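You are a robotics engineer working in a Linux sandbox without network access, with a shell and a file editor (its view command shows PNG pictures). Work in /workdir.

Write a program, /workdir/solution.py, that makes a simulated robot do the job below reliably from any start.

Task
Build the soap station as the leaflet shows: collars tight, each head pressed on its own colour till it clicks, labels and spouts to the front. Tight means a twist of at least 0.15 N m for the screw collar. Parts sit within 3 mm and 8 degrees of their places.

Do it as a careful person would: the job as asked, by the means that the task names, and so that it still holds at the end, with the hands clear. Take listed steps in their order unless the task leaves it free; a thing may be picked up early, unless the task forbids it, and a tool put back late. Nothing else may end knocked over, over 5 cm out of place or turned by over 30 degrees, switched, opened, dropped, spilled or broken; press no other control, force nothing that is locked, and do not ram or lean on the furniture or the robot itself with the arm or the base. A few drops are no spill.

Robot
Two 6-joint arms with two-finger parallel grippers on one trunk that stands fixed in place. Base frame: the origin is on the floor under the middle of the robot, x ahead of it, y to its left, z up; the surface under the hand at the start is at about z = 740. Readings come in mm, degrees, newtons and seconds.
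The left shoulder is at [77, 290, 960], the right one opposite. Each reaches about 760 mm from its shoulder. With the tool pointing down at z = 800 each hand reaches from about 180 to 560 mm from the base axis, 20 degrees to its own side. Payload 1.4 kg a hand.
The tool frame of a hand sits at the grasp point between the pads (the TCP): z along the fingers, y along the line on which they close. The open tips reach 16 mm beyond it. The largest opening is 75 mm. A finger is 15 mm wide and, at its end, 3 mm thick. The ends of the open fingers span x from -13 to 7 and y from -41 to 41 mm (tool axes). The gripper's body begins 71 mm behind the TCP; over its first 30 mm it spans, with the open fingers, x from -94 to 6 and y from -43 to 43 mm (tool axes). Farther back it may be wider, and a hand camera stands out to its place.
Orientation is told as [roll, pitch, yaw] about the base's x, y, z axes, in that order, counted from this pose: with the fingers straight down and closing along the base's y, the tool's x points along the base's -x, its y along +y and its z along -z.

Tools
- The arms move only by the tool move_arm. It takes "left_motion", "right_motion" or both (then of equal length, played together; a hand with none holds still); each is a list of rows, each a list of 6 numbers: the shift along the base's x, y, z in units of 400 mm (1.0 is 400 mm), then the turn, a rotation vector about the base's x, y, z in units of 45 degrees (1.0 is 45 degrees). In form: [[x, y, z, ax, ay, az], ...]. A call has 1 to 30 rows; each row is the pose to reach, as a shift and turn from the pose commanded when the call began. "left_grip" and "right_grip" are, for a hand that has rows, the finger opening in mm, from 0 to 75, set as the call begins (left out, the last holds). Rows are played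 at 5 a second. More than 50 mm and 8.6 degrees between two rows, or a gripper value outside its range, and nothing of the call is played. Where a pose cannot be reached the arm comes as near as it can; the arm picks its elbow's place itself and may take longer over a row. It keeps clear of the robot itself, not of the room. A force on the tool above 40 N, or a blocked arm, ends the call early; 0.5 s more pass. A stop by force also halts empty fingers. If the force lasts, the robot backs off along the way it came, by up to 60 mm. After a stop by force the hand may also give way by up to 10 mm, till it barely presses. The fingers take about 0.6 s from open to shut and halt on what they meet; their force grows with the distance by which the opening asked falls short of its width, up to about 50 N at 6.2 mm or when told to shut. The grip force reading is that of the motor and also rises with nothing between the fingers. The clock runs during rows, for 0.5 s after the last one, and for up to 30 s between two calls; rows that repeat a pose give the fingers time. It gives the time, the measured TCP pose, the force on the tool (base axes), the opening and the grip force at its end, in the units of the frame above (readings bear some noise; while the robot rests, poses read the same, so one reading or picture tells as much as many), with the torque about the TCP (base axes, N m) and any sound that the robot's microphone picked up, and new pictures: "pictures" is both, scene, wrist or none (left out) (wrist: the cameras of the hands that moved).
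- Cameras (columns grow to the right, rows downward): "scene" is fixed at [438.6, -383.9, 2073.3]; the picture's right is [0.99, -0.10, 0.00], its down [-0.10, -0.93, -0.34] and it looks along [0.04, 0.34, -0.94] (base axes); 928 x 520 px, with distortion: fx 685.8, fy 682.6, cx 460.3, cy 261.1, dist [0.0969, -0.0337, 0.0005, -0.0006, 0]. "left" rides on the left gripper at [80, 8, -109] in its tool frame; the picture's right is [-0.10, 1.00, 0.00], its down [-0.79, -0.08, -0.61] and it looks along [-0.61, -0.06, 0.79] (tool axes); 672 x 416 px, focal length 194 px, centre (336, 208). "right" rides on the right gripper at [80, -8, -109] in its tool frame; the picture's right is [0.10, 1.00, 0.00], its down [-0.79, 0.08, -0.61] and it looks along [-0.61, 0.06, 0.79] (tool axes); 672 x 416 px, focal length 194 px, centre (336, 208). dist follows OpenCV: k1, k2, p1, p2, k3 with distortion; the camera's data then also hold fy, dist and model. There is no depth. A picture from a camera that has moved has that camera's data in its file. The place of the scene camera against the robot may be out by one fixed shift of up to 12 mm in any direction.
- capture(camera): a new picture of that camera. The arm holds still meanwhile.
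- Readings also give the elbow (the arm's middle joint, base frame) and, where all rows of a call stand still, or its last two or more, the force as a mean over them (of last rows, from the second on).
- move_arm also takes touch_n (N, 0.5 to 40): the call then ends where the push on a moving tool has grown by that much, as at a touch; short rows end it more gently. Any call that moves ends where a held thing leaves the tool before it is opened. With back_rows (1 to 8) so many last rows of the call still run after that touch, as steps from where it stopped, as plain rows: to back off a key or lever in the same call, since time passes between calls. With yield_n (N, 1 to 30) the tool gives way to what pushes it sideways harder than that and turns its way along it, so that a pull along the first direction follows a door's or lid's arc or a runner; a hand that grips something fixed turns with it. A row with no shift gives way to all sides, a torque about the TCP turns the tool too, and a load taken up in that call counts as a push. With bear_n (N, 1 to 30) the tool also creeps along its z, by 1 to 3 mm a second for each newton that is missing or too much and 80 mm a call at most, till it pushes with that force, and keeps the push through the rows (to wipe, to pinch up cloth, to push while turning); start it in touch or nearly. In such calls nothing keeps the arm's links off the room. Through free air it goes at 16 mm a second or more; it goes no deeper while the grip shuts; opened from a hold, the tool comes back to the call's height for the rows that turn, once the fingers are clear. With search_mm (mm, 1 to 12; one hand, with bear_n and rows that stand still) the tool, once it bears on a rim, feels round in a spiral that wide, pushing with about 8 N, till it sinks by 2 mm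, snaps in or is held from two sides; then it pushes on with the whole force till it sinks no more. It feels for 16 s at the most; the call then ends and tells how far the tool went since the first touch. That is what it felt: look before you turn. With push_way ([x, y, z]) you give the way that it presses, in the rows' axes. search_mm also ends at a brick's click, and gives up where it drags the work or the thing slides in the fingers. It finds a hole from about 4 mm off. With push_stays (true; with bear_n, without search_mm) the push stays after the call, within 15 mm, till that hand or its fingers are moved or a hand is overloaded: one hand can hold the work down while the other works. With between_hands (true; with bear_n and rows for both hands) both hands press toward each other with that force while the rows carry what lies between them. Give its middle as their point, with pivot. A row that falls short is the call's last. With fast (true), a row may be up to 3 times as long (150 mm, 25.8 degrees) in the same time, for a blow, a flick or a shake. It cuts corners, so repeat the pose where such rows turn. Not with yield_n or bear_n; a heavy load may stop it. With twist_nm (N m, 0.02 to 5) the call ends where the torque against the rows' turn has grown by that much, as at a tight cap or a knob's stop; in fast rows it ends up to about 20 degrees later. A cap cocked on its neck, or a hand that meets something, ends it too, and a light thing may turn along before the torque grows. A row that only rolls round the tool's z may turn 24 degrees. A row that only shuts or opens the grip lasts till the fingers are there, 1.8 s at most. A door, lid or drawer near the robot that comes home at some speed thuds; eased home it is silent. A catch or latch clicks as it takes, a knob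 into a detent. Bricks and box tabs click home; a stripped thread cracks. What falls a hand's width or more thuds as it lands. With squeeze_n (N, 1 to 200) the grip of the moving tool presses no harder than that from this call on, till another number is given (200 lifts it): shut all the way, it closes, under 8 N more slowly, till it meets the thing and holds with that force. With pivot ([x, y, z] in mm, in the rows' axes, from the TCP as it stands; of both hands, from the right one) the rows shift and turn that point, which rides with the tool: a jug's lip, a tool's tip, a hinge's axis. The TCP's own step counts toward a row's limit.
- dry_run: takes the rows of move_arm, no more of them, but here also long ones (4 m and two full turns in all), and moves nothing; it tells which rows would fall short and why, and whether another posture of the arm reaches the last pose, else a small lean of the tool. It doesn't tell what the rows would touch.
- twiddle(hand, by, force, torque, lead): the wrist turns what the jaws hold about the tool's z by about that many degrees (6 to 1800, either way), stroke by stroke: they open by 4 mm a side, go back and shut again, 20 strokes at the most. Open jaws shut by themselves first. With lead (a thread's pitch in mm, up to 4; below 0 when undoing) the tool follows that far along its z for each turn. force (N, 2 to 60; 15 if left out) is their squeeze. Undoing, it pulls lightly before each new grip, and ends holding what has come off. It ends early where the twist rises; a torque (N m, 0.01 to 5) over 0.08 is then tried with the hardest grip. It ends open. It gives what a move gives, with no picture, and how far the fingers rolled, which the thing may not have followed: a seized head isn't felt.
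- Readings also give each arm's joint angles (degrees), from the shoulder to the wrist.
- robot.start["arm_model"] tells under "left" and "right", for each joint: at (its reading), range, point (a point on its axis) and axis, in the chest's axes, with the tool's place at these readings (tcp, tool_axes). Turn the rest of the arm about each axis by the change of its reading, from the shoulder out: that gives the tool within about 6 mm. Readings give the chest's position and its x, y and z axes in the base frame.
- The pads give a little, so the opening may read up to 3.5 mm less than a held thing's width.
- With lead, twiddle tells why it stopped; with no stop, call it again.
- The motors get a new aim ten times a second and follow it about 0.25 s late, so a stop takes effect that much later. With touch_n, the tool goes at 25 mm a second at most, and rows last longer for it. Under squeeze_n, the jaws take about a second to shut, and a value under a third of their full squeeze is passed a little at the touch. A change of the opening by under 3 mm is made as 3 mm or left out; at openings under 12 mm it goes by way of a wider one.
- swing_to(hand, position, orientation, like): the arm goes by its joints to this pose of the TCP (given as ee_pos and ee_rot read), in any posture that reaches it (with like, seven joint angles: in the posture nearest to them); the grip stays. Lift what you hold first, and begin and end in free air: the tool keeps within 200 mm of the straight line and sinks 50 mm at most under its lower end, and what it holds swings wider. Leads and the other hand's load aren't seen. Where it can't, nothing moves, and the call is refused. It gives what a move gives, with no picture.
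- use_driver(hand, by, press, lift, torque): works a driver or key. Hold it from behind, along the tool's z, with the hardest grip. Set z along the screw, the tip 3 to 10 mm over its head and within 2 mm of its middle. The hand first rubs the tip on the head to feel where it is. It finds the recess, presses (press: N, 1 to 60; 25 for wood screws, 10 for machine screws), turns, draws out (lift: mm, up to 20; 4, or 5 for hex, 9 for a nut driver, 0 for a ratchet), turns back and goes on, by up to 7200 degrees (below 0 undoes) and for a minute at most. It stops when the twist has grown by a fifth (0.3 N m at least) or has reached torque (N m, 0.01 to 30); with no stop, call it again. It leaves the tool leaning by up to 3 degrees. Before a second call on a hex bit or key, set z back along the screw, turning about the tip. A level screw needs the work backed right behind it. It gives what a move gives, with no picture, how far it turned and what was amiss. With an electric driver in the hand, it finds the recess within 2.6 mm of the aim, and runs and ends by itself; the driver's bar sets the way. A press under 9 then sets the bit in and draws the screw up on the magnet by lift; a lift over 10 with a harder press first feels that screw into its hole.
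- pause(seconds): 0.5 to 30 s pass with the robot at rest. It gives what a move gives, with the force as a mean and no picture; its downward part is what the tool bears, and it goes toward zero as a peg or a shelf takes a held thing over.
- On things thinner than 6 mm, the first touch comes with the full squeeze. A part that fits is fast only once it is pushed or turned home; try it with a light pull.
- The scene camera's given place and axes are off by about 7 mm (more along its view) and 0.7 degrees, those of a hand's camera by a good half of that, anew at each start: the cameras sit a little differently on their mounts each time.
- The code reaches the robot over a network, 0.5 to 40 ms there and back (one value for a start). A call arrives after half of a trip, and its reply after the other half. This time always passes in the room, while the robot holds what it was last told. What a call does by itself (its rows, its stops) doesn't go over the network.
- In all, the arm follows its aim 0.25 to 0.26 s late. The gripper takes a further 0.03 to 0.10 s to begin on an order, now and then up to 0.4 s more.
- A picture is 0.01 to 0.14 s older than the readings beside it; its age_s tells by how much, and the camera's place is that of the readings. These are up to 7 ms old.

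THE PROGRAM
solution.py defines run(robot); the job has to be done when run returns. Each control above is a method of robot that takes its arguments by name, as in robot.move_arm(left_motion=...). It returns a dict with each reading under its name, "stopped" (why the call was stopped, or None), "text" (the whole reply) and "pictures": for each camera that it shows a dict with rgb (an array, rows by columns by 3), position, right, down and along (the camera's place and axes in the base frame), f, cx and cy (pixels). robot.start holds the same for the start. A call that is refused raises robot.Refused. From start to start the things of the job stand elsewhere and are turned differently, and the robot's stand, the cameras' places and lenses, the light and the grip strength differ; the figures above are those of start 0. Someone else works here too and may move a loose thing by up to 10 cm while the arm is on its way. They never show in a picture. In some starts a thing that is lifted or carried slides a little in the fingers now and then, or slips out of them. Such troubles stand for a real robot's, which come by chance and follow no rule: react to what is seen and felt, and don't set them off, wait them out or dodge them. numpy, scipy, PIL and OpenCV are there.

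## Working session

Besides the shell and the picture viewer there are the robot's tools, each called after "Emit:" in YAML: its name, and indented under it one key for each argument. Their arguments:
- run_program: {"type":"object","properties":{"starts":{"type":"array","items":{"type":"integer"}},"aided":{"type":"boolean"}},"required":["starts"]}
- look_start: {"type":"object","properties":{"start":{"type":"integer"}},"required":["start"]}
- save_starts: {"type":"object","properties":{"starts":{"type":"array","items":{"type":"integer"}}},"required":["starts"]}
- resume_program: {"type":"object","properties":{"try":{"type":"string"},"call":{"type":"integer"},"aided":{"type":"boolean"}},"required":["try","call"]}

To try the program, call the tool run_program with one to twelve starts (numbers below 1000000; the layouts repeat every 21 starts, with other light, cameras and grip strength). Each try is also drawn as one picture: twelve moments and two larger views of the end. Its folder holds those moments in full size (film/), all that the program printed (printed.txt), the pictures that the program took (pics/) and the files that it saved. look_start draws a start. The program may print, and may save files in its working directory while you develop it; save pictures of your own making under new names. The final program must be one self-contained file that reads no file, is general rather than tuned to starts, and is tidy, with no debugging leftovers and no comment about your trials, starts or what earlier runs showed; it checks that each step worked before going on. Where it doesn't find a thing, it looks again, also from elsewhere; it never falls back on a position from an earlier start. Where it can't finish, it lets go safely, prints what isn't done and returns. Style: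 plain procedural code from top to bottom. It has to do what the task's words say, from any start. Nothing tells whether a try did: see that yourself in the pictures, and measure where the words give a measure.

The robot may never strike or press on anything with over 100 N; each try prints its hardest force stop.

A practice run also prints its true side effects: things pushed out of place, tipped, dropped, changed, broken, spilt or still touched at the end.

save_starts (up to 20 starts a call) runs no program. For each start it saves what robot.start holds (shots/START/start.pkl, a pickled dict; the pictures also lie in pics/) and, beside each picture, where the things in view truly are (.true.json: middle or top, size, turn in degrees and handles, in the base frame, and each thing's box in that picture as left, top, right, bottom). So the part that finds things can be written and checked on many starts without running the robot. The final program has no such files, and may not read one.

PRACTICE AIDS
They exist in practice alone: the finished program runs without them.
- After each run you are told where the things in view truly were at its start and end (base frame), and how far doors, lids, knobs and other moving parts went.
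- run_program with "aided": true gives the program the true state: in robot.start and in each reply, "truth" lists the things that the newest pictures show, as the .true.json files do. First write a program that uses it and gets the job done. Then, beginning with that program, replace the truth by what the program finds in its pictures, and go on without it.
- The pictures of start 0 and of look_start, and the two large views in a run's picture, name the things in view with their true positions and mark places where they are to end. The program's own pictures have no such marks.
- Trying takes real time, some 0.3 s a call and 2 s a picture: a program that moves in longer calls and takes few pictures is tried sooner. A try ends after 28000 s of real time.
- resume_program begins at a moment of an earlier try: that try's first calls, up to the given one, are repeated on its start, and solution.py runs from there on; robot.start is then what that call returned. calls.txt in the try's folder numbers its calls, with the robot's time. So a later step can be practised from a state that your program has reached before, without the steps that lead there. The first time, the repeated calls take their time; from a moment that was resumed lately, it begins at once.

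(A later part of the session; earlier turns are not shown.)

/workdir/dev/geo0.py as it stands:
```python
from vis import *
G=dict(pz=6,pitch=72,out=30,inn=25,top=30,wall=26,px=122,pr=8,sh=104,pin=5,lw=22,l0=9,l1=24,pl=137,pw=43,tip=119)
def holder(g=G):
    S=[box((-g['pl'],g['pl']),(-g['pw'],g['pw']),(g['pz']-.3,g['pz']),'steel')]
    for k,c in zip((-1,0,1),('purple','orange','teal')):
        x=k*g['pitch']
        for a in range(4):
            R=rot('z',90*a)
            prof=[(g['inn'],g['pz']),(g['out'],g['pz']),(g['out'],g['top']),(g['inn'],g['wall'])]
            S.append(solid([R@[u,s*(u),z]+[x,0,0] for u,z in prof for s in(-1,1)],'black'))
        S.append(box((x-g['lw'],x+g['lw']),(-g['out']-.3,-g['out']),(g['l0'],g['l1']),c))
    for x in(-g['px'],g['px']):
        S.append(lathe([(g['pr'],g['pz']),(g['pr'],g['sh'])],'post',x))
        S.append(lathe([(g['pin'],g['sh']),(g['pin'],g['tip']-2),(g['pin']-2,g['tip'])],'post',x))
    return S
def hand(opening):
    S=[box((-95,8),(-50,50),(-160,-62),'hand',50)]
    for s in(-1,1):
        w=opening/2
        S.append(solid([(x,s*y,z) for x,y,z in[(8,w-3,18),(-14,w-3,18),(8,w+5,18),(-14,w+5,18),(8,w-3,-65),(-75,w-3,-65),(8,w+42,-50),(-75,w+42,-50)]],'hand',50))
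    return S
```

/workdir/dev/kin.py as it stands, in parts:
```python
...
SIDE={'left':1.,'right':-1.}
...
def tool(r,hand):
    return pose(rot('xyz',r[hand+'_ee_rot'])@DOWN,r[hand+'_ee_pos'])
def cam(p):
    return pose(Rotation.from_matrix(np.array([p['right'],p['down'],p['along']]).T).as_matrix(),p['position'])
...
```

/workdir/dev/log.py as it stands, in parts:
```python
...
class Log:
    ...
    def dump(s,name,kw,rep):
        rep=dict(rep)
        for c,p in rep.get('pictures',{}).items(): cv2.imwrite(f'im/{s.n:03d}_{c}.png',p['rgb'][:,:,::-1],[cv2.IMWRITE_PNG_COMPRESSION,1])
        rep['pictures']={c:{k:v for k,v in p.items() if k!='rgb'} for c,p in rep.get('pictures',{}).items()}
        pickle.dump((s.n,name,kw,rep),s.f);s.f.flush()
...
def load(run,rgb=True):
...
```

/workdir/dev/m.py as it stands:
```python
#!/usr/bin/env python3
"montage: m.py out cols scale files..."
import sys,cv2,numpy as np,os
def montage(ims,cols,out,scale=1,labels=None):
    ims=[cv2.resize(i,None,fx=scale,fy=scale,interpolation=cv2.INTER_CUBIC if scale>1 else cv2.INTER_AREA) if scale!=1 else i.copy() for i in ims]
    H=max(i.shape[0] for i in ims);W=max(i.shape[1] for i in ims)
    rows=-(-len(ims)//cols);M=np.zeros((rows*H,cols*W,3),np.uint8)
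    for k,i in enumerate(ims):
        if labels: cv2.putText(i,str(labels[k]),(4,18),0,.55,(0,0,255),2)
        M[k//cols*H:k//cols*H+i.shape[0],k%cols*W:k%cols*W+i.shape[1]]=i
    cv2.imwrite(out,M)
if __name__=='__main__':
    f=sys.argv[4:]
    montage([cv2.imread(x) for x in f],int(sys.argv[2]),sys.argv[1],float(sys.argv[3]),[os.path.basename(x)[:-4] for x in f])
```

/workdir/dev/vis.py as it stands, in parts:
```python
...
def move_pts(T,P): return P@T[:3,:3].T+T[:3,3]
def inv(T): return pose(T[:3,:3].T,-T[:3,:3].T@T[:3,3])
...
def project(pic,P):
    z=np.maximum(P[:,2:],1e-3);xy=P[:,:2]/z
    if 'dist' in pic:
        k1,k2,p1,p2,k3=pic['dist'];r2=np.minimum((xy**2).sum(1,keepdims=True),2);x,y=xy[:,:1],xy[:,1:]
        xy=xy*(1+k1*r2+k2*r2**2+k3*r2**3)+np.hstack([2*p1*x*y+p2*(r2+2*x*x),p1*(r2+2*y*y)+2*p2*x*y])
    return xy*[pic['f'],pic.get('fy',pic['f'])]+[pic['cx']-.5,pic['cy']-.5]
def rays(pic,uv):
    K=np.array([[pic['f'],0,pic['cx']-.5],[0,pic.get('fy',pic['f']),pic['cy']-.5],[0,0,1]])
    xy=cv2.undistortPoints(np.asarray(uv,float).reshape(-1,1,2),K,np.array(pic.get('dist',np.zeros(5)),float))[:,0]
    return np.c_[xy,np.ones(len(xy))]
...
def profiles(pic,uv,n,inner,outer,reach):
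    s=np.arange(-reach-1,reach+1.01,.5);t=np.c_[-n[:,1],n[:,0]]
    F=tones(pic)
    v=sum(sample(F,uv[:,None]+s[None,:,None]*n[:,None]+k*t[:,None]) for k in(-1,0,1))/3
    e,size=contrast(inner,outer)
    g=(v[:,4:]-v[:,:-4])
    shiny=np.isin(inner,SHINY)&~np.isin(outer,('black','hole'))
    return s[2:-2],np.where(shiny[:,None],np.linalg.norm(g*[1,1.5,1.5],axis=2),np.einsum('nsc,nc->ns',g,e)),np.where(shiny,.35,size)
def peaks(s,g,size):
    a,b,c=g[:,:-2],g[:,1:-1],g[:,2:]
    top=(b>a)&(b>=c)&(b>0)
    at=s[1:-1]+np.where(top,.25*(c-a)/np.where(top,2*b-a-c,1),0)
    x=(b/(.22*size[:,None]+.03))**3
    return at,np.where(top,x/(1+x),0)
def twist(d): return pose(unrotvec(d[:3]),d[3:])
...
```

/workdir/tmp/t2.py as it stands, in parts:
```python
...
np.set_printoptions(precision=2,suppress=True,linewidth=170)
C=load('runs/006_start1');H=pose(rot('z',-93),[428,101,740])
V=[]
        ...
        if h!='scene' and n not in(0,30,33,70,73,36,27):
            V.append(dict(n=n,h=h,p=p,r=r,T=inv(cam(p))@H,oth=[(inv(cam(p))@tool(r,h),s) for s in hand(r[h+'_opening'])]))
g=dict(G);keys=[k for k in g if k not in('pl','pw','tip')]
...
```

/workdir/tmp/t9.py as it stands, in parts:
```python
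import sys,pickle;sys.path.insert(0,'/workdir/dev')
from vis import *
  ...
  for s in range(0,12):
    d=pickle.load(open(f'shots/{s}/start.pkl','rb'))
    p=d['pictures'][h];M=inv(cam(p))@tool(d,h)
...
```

View /workdir/tmp/a.png

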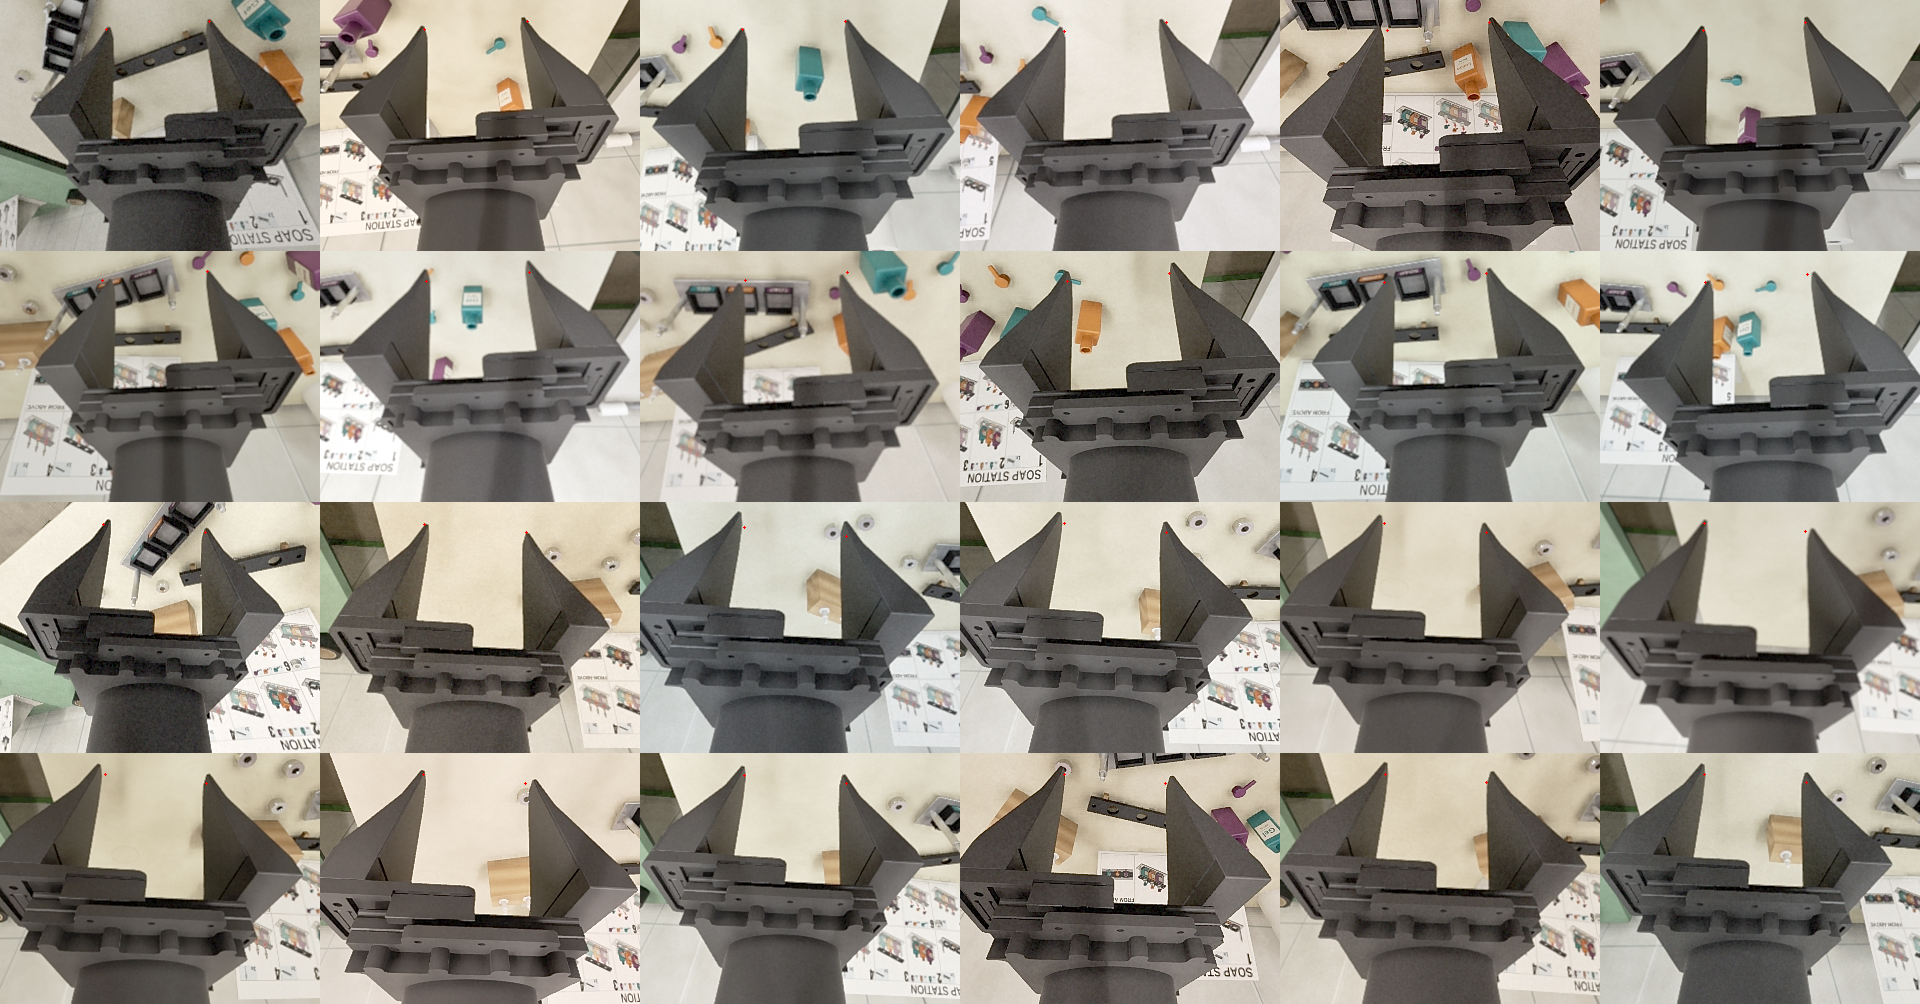

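```bash
cd /workdir
cat > tmp/fing.py <<'E'
import sys,pickle;sys.path.insert(0,'/workdir/dev')
from vis import *
from log import load
from m import montage
from scipy.sparse import lil_matrix
np.set_printoptions(precision=1,suppress=True,linewidth=170)
C=load('runs/006_start1')
p=C[3][3]['pictures']['left'];M0=inv(tool(C[3][3],'left'))@cam(p)@twist([0,0,0,1.5,1,-9])
def back(u,z=None,y=None):
    d=M0[:3,:3]@rays(p,[u])[0];o=M0[:3,3]
    return o+d*((z-o[2])/d[2] if z is not None else (y-o[1])/d[1])
# chains, clockwise in left image; side -1/+1
A=[back((238,321),-68),back((198.8,281.2),-62),back((206.8,268.8),-52),back((264.5,212.8),-5),back((280,191),15),back((283.5,190.5),15),back((286.5,201),y=-37.5),back((285.7,290),y=-37.5)]
B=[back((390.3,265),y=37.5),back((380.5,191),y=37.5),back((381.3,182.5),15),back((384.5,182.2),15),back((398.5,201.2),-5),back((455.5,247.8),-48),back((478.5,283.5),-66),back((452,324),-70)]
X=np.array([A,B]);X[0,:,1]+=37.5;X[1,:,1]-=37.5;X0=X.copy();print(X)
def samples(X,h,op):
    P,D,I=[],[],[]
    for f,s in enumerate((-1,1)):
        for k in range(7):
            a,b=X[f,k],X[f,k+1];c=max(1,int(np.linalg.norm(X0[f,k]-X0[f,k+1])/3))
            for t in (np.arange(c)+.5)/c: P.append(a+t*(b-a)+[0,s*op/2,0]);D.append((b-a)/np.linalg.norm(b-a));I.append((f,k))
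    m=np.array([1,SIDE[h],1]);return np.array(P)*m,np.array(D)*m*SIDE[h],np.array(I)
V=[]
for s in range(40):
    d=pickle.load(open(f'shots/{s}/start.pkl','rb'))
    for h in SIDE: V.append(dict(key=(s,h),h=h,p=d['pictures'][h],op=d[h+'_opening'],M=inv(cam(d['pictures'][h]))@tool(d,h)))
MM={v['key']:v['M'] for v in V}
for n,h in((38,'left'),(39,'left'),(75,'right'),(76,'right'),(3,'left'),(5,'left'),(44,'right'),(45,'right')):
    V.append(dict(key=(1,h),h=h,p=C[n][3]['pictures'][h],op=C[n][3][h+'_opening'],M=MM[1,h],n=n))
keys=list(MM);mt={k:np.zeros(6) for k in keys};mt[1,'left']=np.array([0,0,0,1.5,1,-9])
def proj(v,X,m):
    P,D,I=samples(X,v['h'],v['op']);T=inv(twist(m))@v['M'];uv=project(v['p'],move_pts(T,P));t=project(v['p'],move_pts(T,P+.1*D))-uv
    n=np.c_[t[:,1],-t[:,0]];return uv,n/np.linalg.norm(n,axis=1,keepdims=True),I
pr=np.array([.4,.4,.4,3,3,5])
for it,(R,sg,geo) in enumerate([(20,10,0),(16,7,0),(12,5,0),(8,3,0),(8,3,1),(6,2,1),(5,2,1),(4,1.5,1),(3,1,1),(3,1,1),(2,.7,1),(2,.7,1),(2,.7,1),(2,.6,1),(2,.6,1)]):
    N=48+6*len(keys);Hh=np.zeros((N,N));b=np.zeros(N);rs=[]
    for v in V:
        m=mt[v['key']];uv,n,I=proj(v,X,m)
        at,st=peaks(*profiles(v['p'],uv,n,np.array(['hand']*len(uv)),np.array(['table']*len(uv)),R))
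        w=st*np.exp(-.5*(at/sg)**2);tot=w.sum(1);a=(w*at).sum(1)/(tot+1e-9);c=tot/(tot+.1)
        if v['op']<60: c*=~(((I[:,0]==0)&((I[:,1]==0)|(I[:,1]>=(4 if v['op']<5 else 7))))|((I[:,0]==1)&((I[:,1]==6)|(I[:,1]<=(2 if v['op']<5 else -1)))))*5
        J=np.zeros((len(uv),N));k=48+6*keys.index(v['key'])
        for j in range(6): J[:,k+j]=((proj(v,X,m+np.eye(6)[j]*.01)[0]-uv)*n).sum(1)*100
        if geo:
            for j in range(48): J[:,j]=((proj(v,X+np.eye(48)[j].reshape(X.shape)*.01,m)[0]-uv)*n).sum(1)*100
        ix=np.r_[0:48,k:k+6];Jx=J[:,ix];Hh[np.ix_(ix,ix)]+=(Jx.T*c)@Jx/sg**2;b[ix]+=(Jx.T*c)@a/sg**2;v['rms']=np.sqrt((c*a*a).sum()/c.sum());v['sh']=c.mean()
    w=1/np.r_[[8]*48,np.tile(pr,len(keys))]**2;cur=np.r_[(X-X0).ravel(),np.concatenate([mt[k] for k in keys])]
    x=np.linalg.solve(Hh+np.diag(w),b-w*cur);X+=x[:48].reshape(X.shape)
    for i,k in enumerate(keys): mt[k]=mt[k]+x[48+6*i:54+6*i]
    print(it,np.mean([v['rms'] for v in V]).round(2),np.mean([v['sh'] for v in V]).round(2),np.min([v['sh'] for v in V[:80]]).round(2))
print(X);Mt=np.array([mt[k] for k in keys]);print(Mt.mean(0),Mt.std(0),np.abs(Mt).max(0),mt[1,'left'],mt[1,'right'])
pickle.dump((X,mt),open('tmp/fing.pkl','wb'))
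ims=[]
for v in V[80:84]+V[8:10]:
    im=cv2.resize(v['p']['rgb'][170:340,180:500,::-1],None,fx=2,fy=2,interpolation=cv2.INTER_CUBIC)
    for u in proj(v,X,mt[v['key']])[0]: cv2.circle(im,tuple(((u-[180,170]+.5)*2).astype(int)),1,(0,255,0),-1)
    ims.append(im)
montage(ims,3,'tmp/a.png')
E
time python3 tmp/fing.py | tail -26
```

```text
7 0.43 0.91 0.7
8 0.35 0.9 0.67
9 0.32 0.9 0.67
10 0.28 0.89 0.62
11 0.26 0.89 0.65
12 0.25 0.89 0.7
13 0.25 0.88 0.7
14 0.25 0.89 0.69
[[[-27.2 -23.7 -61.7]
  [  7.3 -23.9 -61.6]
  [  7.6 -23.5 -54. ]
  [  7.6  -6.4 -13.4]
  [  7.3  -2.1  11.6]
  [  5.5  -1.4  18.5]
  [ -6.7  -0.3  15.2]
  [-50.7  -2.7 -34.6]]

 [[-42.    1.  -25.2]
  [ -7.1  -0.7  14.6]
  [  3.6   0.1  18. ]
  [  6.7   1.4  14.3]
  [  7.4   6.  -13.5]
  [  7.1  21.6 -50.1]
  [  4.6  23.5 -68.5]
  [-37.3  24.8 -67.5]]]
[ 0.   0.  -0.   0.3  0.   0. ] [0.2 0.3 0.2 2.  2.7 5.2] [ 0.7  0.9  0.5  5.2  7.4 12.6] [ 0.1  0.5  0.1  0.2 -0.6 -5.5] [ 0.   0.  -0.3 -0.3 -3.8 -3.2]
real	0m47.263s
user	0m46.998s
sys	0m0.400s
```

View /workdir/tmp/a.png

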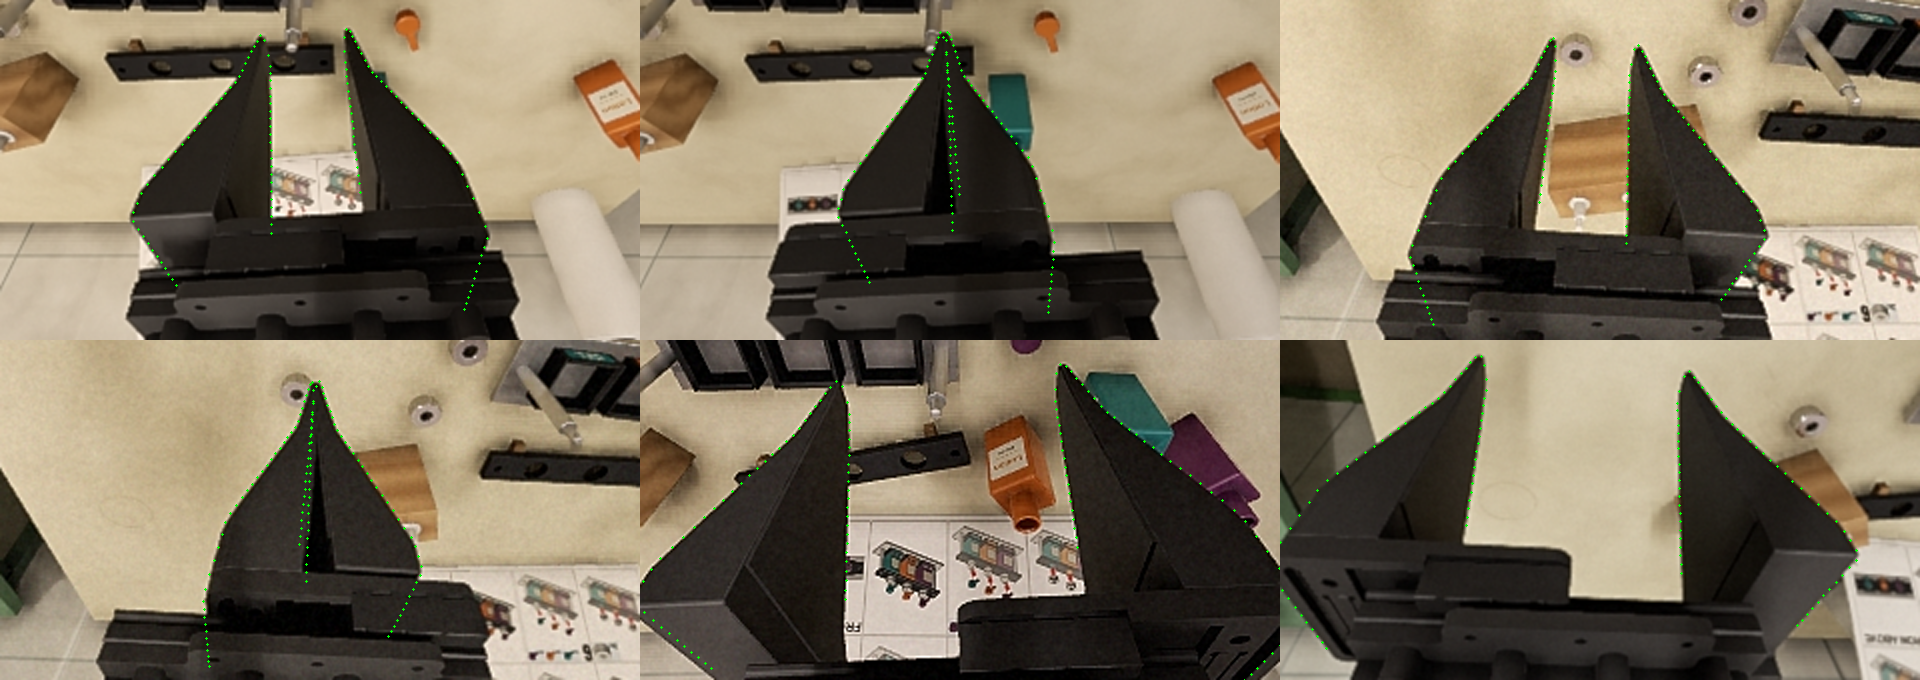

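```bash
cd /workdir; ls; wc -l dev/*.py; ls runs tmp
```

```text
dev
pics
runs
shots
solution.py
start0
tmp
   27 dev/bundle.py
   13 dev/cal0.py
   24 dev/ex.py
   21 dev/geo0.py
   46 dev/kin.py
   27 dev/log.py
   14 dev/m.py
  142 dev/vis.py
   21 dev/z.py
  335 total
runs:
002_start1
004_start1
005_start1
006_start1

tmp:
a.png
fing.pkl
fing.py
lay.png
lay.py
m0.png
m1.png
m2.png
m3.png
mont.py
t1.py
t2.py
t3.py
t4.py
t5.py
t6.py
t7.py
t8.py
t9.py
v6.pkl
v6b.pkl
v6c.pkl
```

```bash
cd /workdir; cat dev/kin.py; cat dev/vis.py
```

```text
import numpy as np
from scipy.spatial.transform import Rotation
DOWN=np.diag([-1.,1,-1])
SIDE={'left':1.,'right':-1.}
def rot(axis,deg): return Rotation.from_euler(axis,deg,degrees=True).as_matrix()
def rotvec(R): return Rotation.from_matrix(R).as_rotvec(degrees=True)
def unrotvec(v): return Rotation.from_rotvec(v,degrees=True).as_matrix()
def pose(R,p):
    T=np.eye(4);T[:3,:3]=R;T[:3,3]=p;return T
def fk(hand,q,frames=False):
    s=SIDE[hand]
    T=pose(rot('z',-s*q[0]),[60,300*s,960]);F=[T]
    T=T@pose(rot('y',q[1]),[20,0,0]);F.append(T)
    T=T@pose(rot('y',q[2]-90),[0,0,264]);F.append(T)
    T=T@pose(rot('y',q[3]),[245,0,60]);F.append(T)
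    T=T@pose(rot('z',s*(q[4]-90)),[74,0,0]);F.append(T)
    T=T@pose(rot('x',-s*q[5]),[35.3,0,0]);F.append(T)
    T=T@pose(rot('y',90),[131,0,-44])
    return (T,F) if frames else T
LO=np.array([-148,-88,14,-88,2,-118.]);HI=np.array([173,118,175,88,178,118.])
def ik(hand,T):
    s=SIDE[hand];R=T[:3,:3]
    w=T[:3,3]-R@[44,0,166.3]-[60,300*s,960]
    az=np.degrees(np.arctan2(w[1],w[0]))
    Rl=rot('z',-az)@R
    a=Rl[:,2]
    yaw=np.degrees(np.arcsin(np.clip(a[1],-1,1)));pitch=np.degrees(np.arctan2(-a[2],a[0]))
    r=np.hypot(w[0],w[1])-20-74*np.cos(np.radians(pitch));z=w[2]+74*np.sin(np.radians(pitch))
    d=np.hypot(r,z);L2=np.hypot(245,60)
    slack=264+L2-d
    bend=np.degrees(np.arccos(np.clip((d*d-264**2-L2**2)/(2*264*L2),-1,1)))
    q1=np.degrees(np.arctan2(r,z)-np.arctan2(L2*np.sin(np.radians(bend)),264+L2*np.cos(np.radians(bend))))
    q2=bend+np.degrees(np.arctan2(60,245))
    q3=pitch-q1-(q2-90)
    M=(rot('y',pitch)@rot('z',yaw)).T@Rl@rot('y',-90)
    roll=np.degrees(np.arctan2(M[2,1],M[1,1]))
    return np.array([-s*az,q1,q2,q3,90+s*yaw,-s*roll]),slack
def joints(r,hand):
    q=r[hand+'_joint angles'];return np.array(q[:2]+q[3:],float)
def tool(r,hand):
    return pose(rot('xyz',r[hand+'_ee_rot'])@DOWN,r[hand+'_ee_pos'])
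def cam(p):
    return pose(Rotation.from_matrix(np.array([p['right'],p['down'],p['along']]).T).as_matrix(),p['position'])
def aim(p,yaw,lean=0,side=0):
    "tool at p; yaw about z; lean>0 tips the fingers forward"
    return pose(rot('z',yaw)@rot('y',-lean)@rot('x',side)@DOWN,p)
import cv2,numpy as np
from scipy.spatial import ConvexHull
from kin import *
def move_pts(T,P): return P@T[:3,:3].T+T[:3,3]
def inv(T): return pose(T[:3,:3].T,-T[:3,:3].T@T[:3,3])
def solid(points,paint,step=4.):
    P=np.array(points,float);H=ConvexHull(P)
    pts,tan,n1,n2,wt=[],[],[],[],[]
    for i,(tri,nb) in enumerate(zip(H.simplices,H.neighbors)):
        for k in range(3):
            a,b=P[np.delete(tri,k)];m,n=H.equations[i,:3],H.equations[nb[k],:3]
            if nb[k]>i and m@n<0.9999:
                L=np.linalg.norm(b-a);c=max(1,int(round(L/step)))
                for t in (np.arange(c)+.5)/c:
                    pts.append(a+t*(b-a));tan.append((b-a)/L);n1.append(m);n2.append(n);wt.append(L/c)
    return dict(planes=np.unique(H.equations.round(6),axis=0),corners=P[H.vertices],paint=paint,points=np.array(pts),tangents=np.array(tan),n1=np.array(n1),n2=np.array(n2),lengths=np.array(wt))
def box(xs,ys,zs,paint,step=4.): return solid([(x,y,z) for x in xs for y in ys for z in zs],paint,step)
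def lathe(profile,paint,x=0,y=0,n=20):
    a=np.arange(n)*2*np.pi/n
    k=2/(1+np.cos(np.pi/n))
    return solid([(x+k*r*np.cos(t),y+k*r*np.sin(t),z) for r,z in profile for t in a],paint,3.)
def project(pic,P):
    z=np.maximum(P[:,2:],1e-3);xy=P[:,:2]/z
    if 'dist' in pic:
        k1,k2,p1,p2,k3=pic['dist'];r2=np.minimum((xy**2).sum(1,keepdims=True),2);x,y=xy[:,:1],xy[:,1:]
        xy=xy*(1+k1*r2+k2*r2**2+k3*r2**3)+np.hstack([2*p1*x*y+p2*(r2+2*x*x),p1*(r2+2*y*y)+2*p2*x*y])
    return xy*[pic['f'],pic.get('fy',pic['f'])]+[pic['cx']-.5,pic['cy']-.5]
def rays(pic,uv):
    K=np.array([[pic['f'],0,pic['cx']-.5],[0,pic.get('fy',pic['f']),pic['cy']-.5],[0,0,1]])
    xy=cv2.undistortPoints(np.asarray(uv,float).reshape(-1,1,2),K,np.array(pic.get('dist',np.zeros(5)),float))[:,0]
    return np.c_[xy,np.ones(len(xy))]
def cast(dirs,items):
    "items: list of (T camera<-part, solid). nearest hit per ray"
    depth=np.full(len(dirs),np.inf);hit=np.full(len(dirs),-1)
    for i,(T,s) in enumerate(items):
        N=s['planes'][:,:3]@T[:3,:3].T;d=s['planes'][:,3]-N@T[:3,3]
        den=dirs@N.T
        with np.errstate(divide='ignore',invalid='ignore'): t=-d/den
        near=np.where(den<0,t,0).max(1);far=np.where(den>0,t,np.inf).min(1)
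        ok=(near<far)&(near>0)&(near<depth)
        depth[ok]=near[ok];hit[ok]=i
    return depth,hit
def outline(pic,items,which):
    "visible outline samples of items[which]: P(cam), uv, normal, item, paint inside, paint outside, weight"
    P,D,I,W,O=[],[],[],[],[]
    for i in which:
        T,s=items[i];eye=inv(T)[:3,3];v=eye-s['points']
        f1,f2=(v*s['n1']).sum(1)>0,(v*s['n2']).sum(1)>0
        k=f1!=f2
        P.append(move_pts(T,s['points'][k]));D.append(s['tangents'][k]@T[:3,:3].T);I.append(np.full(k.sum(),i));W.append(s['lengths'][k]);O.append((s['n1']+s['n2'])[k]@T[:3,:3].T)
    P,D,I,W,O=map(np.concatenate,(P,D,I,W,O))
    uv=project(pic,P);t=(project(pic,P+.1*D)-uv)*10;L=np.linalg.norm(t,axis=1)+1e-9
    n=np.c_[t[:,1],-t[:,0]]/L[:,None]
    n*=np.sign(((project(pic,P+.1*O)-uv)*n).sum(1))[:,None]
    h,w=pic['rgb'].shape[:2]
    k=(P[:,2]>15)&(uv[:,0]>3)&(uv[:,0]<w-4)&(uv[:,1]>3)&(uv[:,1]<h-4)
    P,uv,n,I,W=P[k],uv[k],n[k],I[k],np.minimum(W*L/3,1)[k]
    if not len(P): return P,uv,n,I,I,W
    d0,h0=cast(P/P[:,2:],items)
    _,hit=cast(rays(pic,np.vstack([uv-.7*n,uv+.7*n,uv+2*n])),items)
    inner,outer,far=hit.reshape(3,-1)
    paint=np.array([s['paint'] for _,s in items]+['table'])
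    k=(d0>P[:,2]-.5)&(paint[inner]==paint[I])&(paint[outer]!=paint[I])&(paint[far]==paint[outer])&(paint[outer]!='hand')
    return P[k],uv[k],n[k],paint[I[k]],paint[outer[k]],W[k],I[k]
def draw(pic,items,sc=3,box=None,which=None,gamma=.8):
    o=outline(pic,items,which if which is not None else range(len(items)))
    im=(255*(pic['rgb'][:,:,::-1]/255.)**gamma).astype(np.uint8);x0=y0=0
    if box is not None:
        x0,y0,x1,y1=box;im=im[y0:y1,x0:x1]
    im=cv2.resize(im,None,fx=sc,fy=sc,interpolation=cv2.INTER_CUBIC)
    for u in o[1]: cv2.circle(im,tuple(np.round(((u-[x0,y0]+.5)*sc-.5)*16).astype(int)),14,(0,255,0),-1,cv2.LINE_AA,4)
    return im
from scipy import ndimage
PAINT=dict(table=(1,0,0),steel=(.85,.04,-.2),post=(.9,.03,-.13),black=(.15,0,-.03),purple=(.38,.28,-.18),orange=(.58,.43,.56),teal=(.45,-.43,-.33),wood=(.6,.2,.3),white=(1.05,0,-.15),hand=(.15,0,0),hole=(.1,0,0),label=(1,0,-.1))
SHINY=('post','chrome','white')
PAINT['chrome']=(.8,0,-.1)
GAIN=np.array([1,2,2.])
def tones(pic):
    if 'tones' not in pic:
        rgb=pic['rgb'].astype(np.float32);h,w=rgb.shape[:2]
        s=rgb[2:h//2 if 'dist' not in pic else h:4,2::4].reshape(-1,3)
        s=s[s.sum(1)>np.percentile(s.sum(1),50)]
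        y=(s[:,0]+s[:,1])/2/(s[:,2]+1)
        tab=np.median(s[(y>np.percentile(y,40))&(y<np.percentile(y,85))],axis=0)
        c=rgb/tab
        pic['tones']=np.dstack([c.mean(2),c[...,0]-c[...,1],(c[...,0]+c[...,1])/2-c[...,2]]).astype(np.float32)
    return pic['tones']
def sample(img,uv):
    uv=uv.astype(np.float32)
    return cv2.remap(img,uv[...,0],uv[...,1],cv2.INTER_LINEAR,borderMode=cv2.BORDER_REPLICATE)
def contrast(inner,outer):
    e=np.array([np.subtract(PAINT[b],PAINT[a]) for a,b in zip(inner,outer)])*GAIN
    size=np.linalg.norm(e,axis=1,keepdims=True)+1e-6
    return e/size*GAIN,size[:,0]
def profiles(pic,uv,n,inner,outer,reach):
    s=np.arange(-reach-1,reach+1.01,.5);t=np.c_[-n[:,1],n[:,0]]
    F=tones(pic)
    v=sum(sample(F,uv[:,None]+s[None,:,None]*n[:,None]+k*t[:,None]) for k in(-1,0,1))/3
    e,size=contrast(inner,outer)
    g=(v[:,4:]-v[:,:-4])
    shiny=np.isin(inner,SHINY)&~np.isin(outer,('black','hole'))
    return s[2:-2],np.where(shiny[:,None],np.linalg.norm(g*[1,1.5,1.5],axis=2),np.einsum('nsc,nc->ns',g,e)),np.where(shiny,.35,size)
def peaks(s,g,size):
    a,b,c=g[:,:-2],g[:,1:-1],g[:,2:]
    top=(b>a)&(b>=c)&(b>0)
    at=s[1:-1]+np.where(top,.25*(c-a)/np.where(top,2*b-a-c,1),0)
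    x=(b/(.22*size[:,None]+.03))**3
    return at,np.where(top,x/(1+x),0)
def twist(d): return pose(unrotvec(d[:3]),d[3:])
def untwist(T): return np.r_[rotvec(T[:3,:3]),T[:3,3]]
def jac(pic,T,P,n):
    p=move_pts(inv(T),P);u=project(pic,P)
    return np.stack([((project(pic,move_pts(T@twist(d),p))-u)*n).sum(1)*100 for d in np.eye(6)*.01],1)
def slide(pic,o,reach):
    P,uv,n,inner,outer,W=o[:6]
    F=cv2.GaussianBlur(tones(pic),(0,0),1.2);e,size=contrast(inner,outer)
    d=np.mgrid[-reach:reach+1:2,-reach:reach+1:2].reshape(2,-1).T
    g=sample(F,(uv+1.5*n)[:,None]+d)-sample(F,(uv-1.5*n)[:,None]+d)
    x=np.clip(np.einsum('nsc,nc->ns',g,e)/(.4*size[:,None]+.05),-.3,1)
    sc=(W[:,None]*x).sum(0)
    return d[sc.argmax()]
def fit(pic,T0,solids,prior,others=(),reach=6,shift=0):
    T=T0;which=range(len(solids));H=np.zeros((6,6));share=0
    L=np.linalg.inv(prior)
    for k,(R,widths) in enumerate(([(0,())] if shift else [])+[(reach,(reach/1.5,reach/2,reach/3,reach/4)),(4,(2,1.5,1.2,1)),(2,(1,.8,.7,.6))]):
        o=outline(pic,[(T,s) for s in solids]+list(others),which)
        P,uv,n,inner,outer,W=o[:6]
        if len(P)<8: return T0,np.zeros((6,6)),0,None
        J=jac(pic,T,P,n);x=np.zeros(6);e=untwist(inv(T0)@T)
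        if not widths:
            d=slide(pic,o,shift)
            x=np.linalg.solve((J.T*W)@J/4+L,(J.T*W)@(n@d)/4-L@e)
        else:
            at,strength=peaks(*profiles(pic,uv,n,inner,outer,R))
            for sg in np.repeat(widths,2):
                w=strength*np.exp(-.5*((at-(J@x)[:,None])/sg)**2)
                tot=w.sum(1);aim_=(w*at).sum(1)/(tot+1e-9);c=W*tot/(tot+.1)
                H=(J.T*c)@J/sg**2
                x=np.linalg.solve(H+L,(J.T*c)@aim_/sg**2-L@e)
            share=(W*np.minimum(tot,1)).sum()/W.sum()
        Tprev=T;T=T@twist(x)
    return T,H,share,dict(o=o,res=aim_-J@x,c=c,T=Tprev,aim=aim_,J=J)
```

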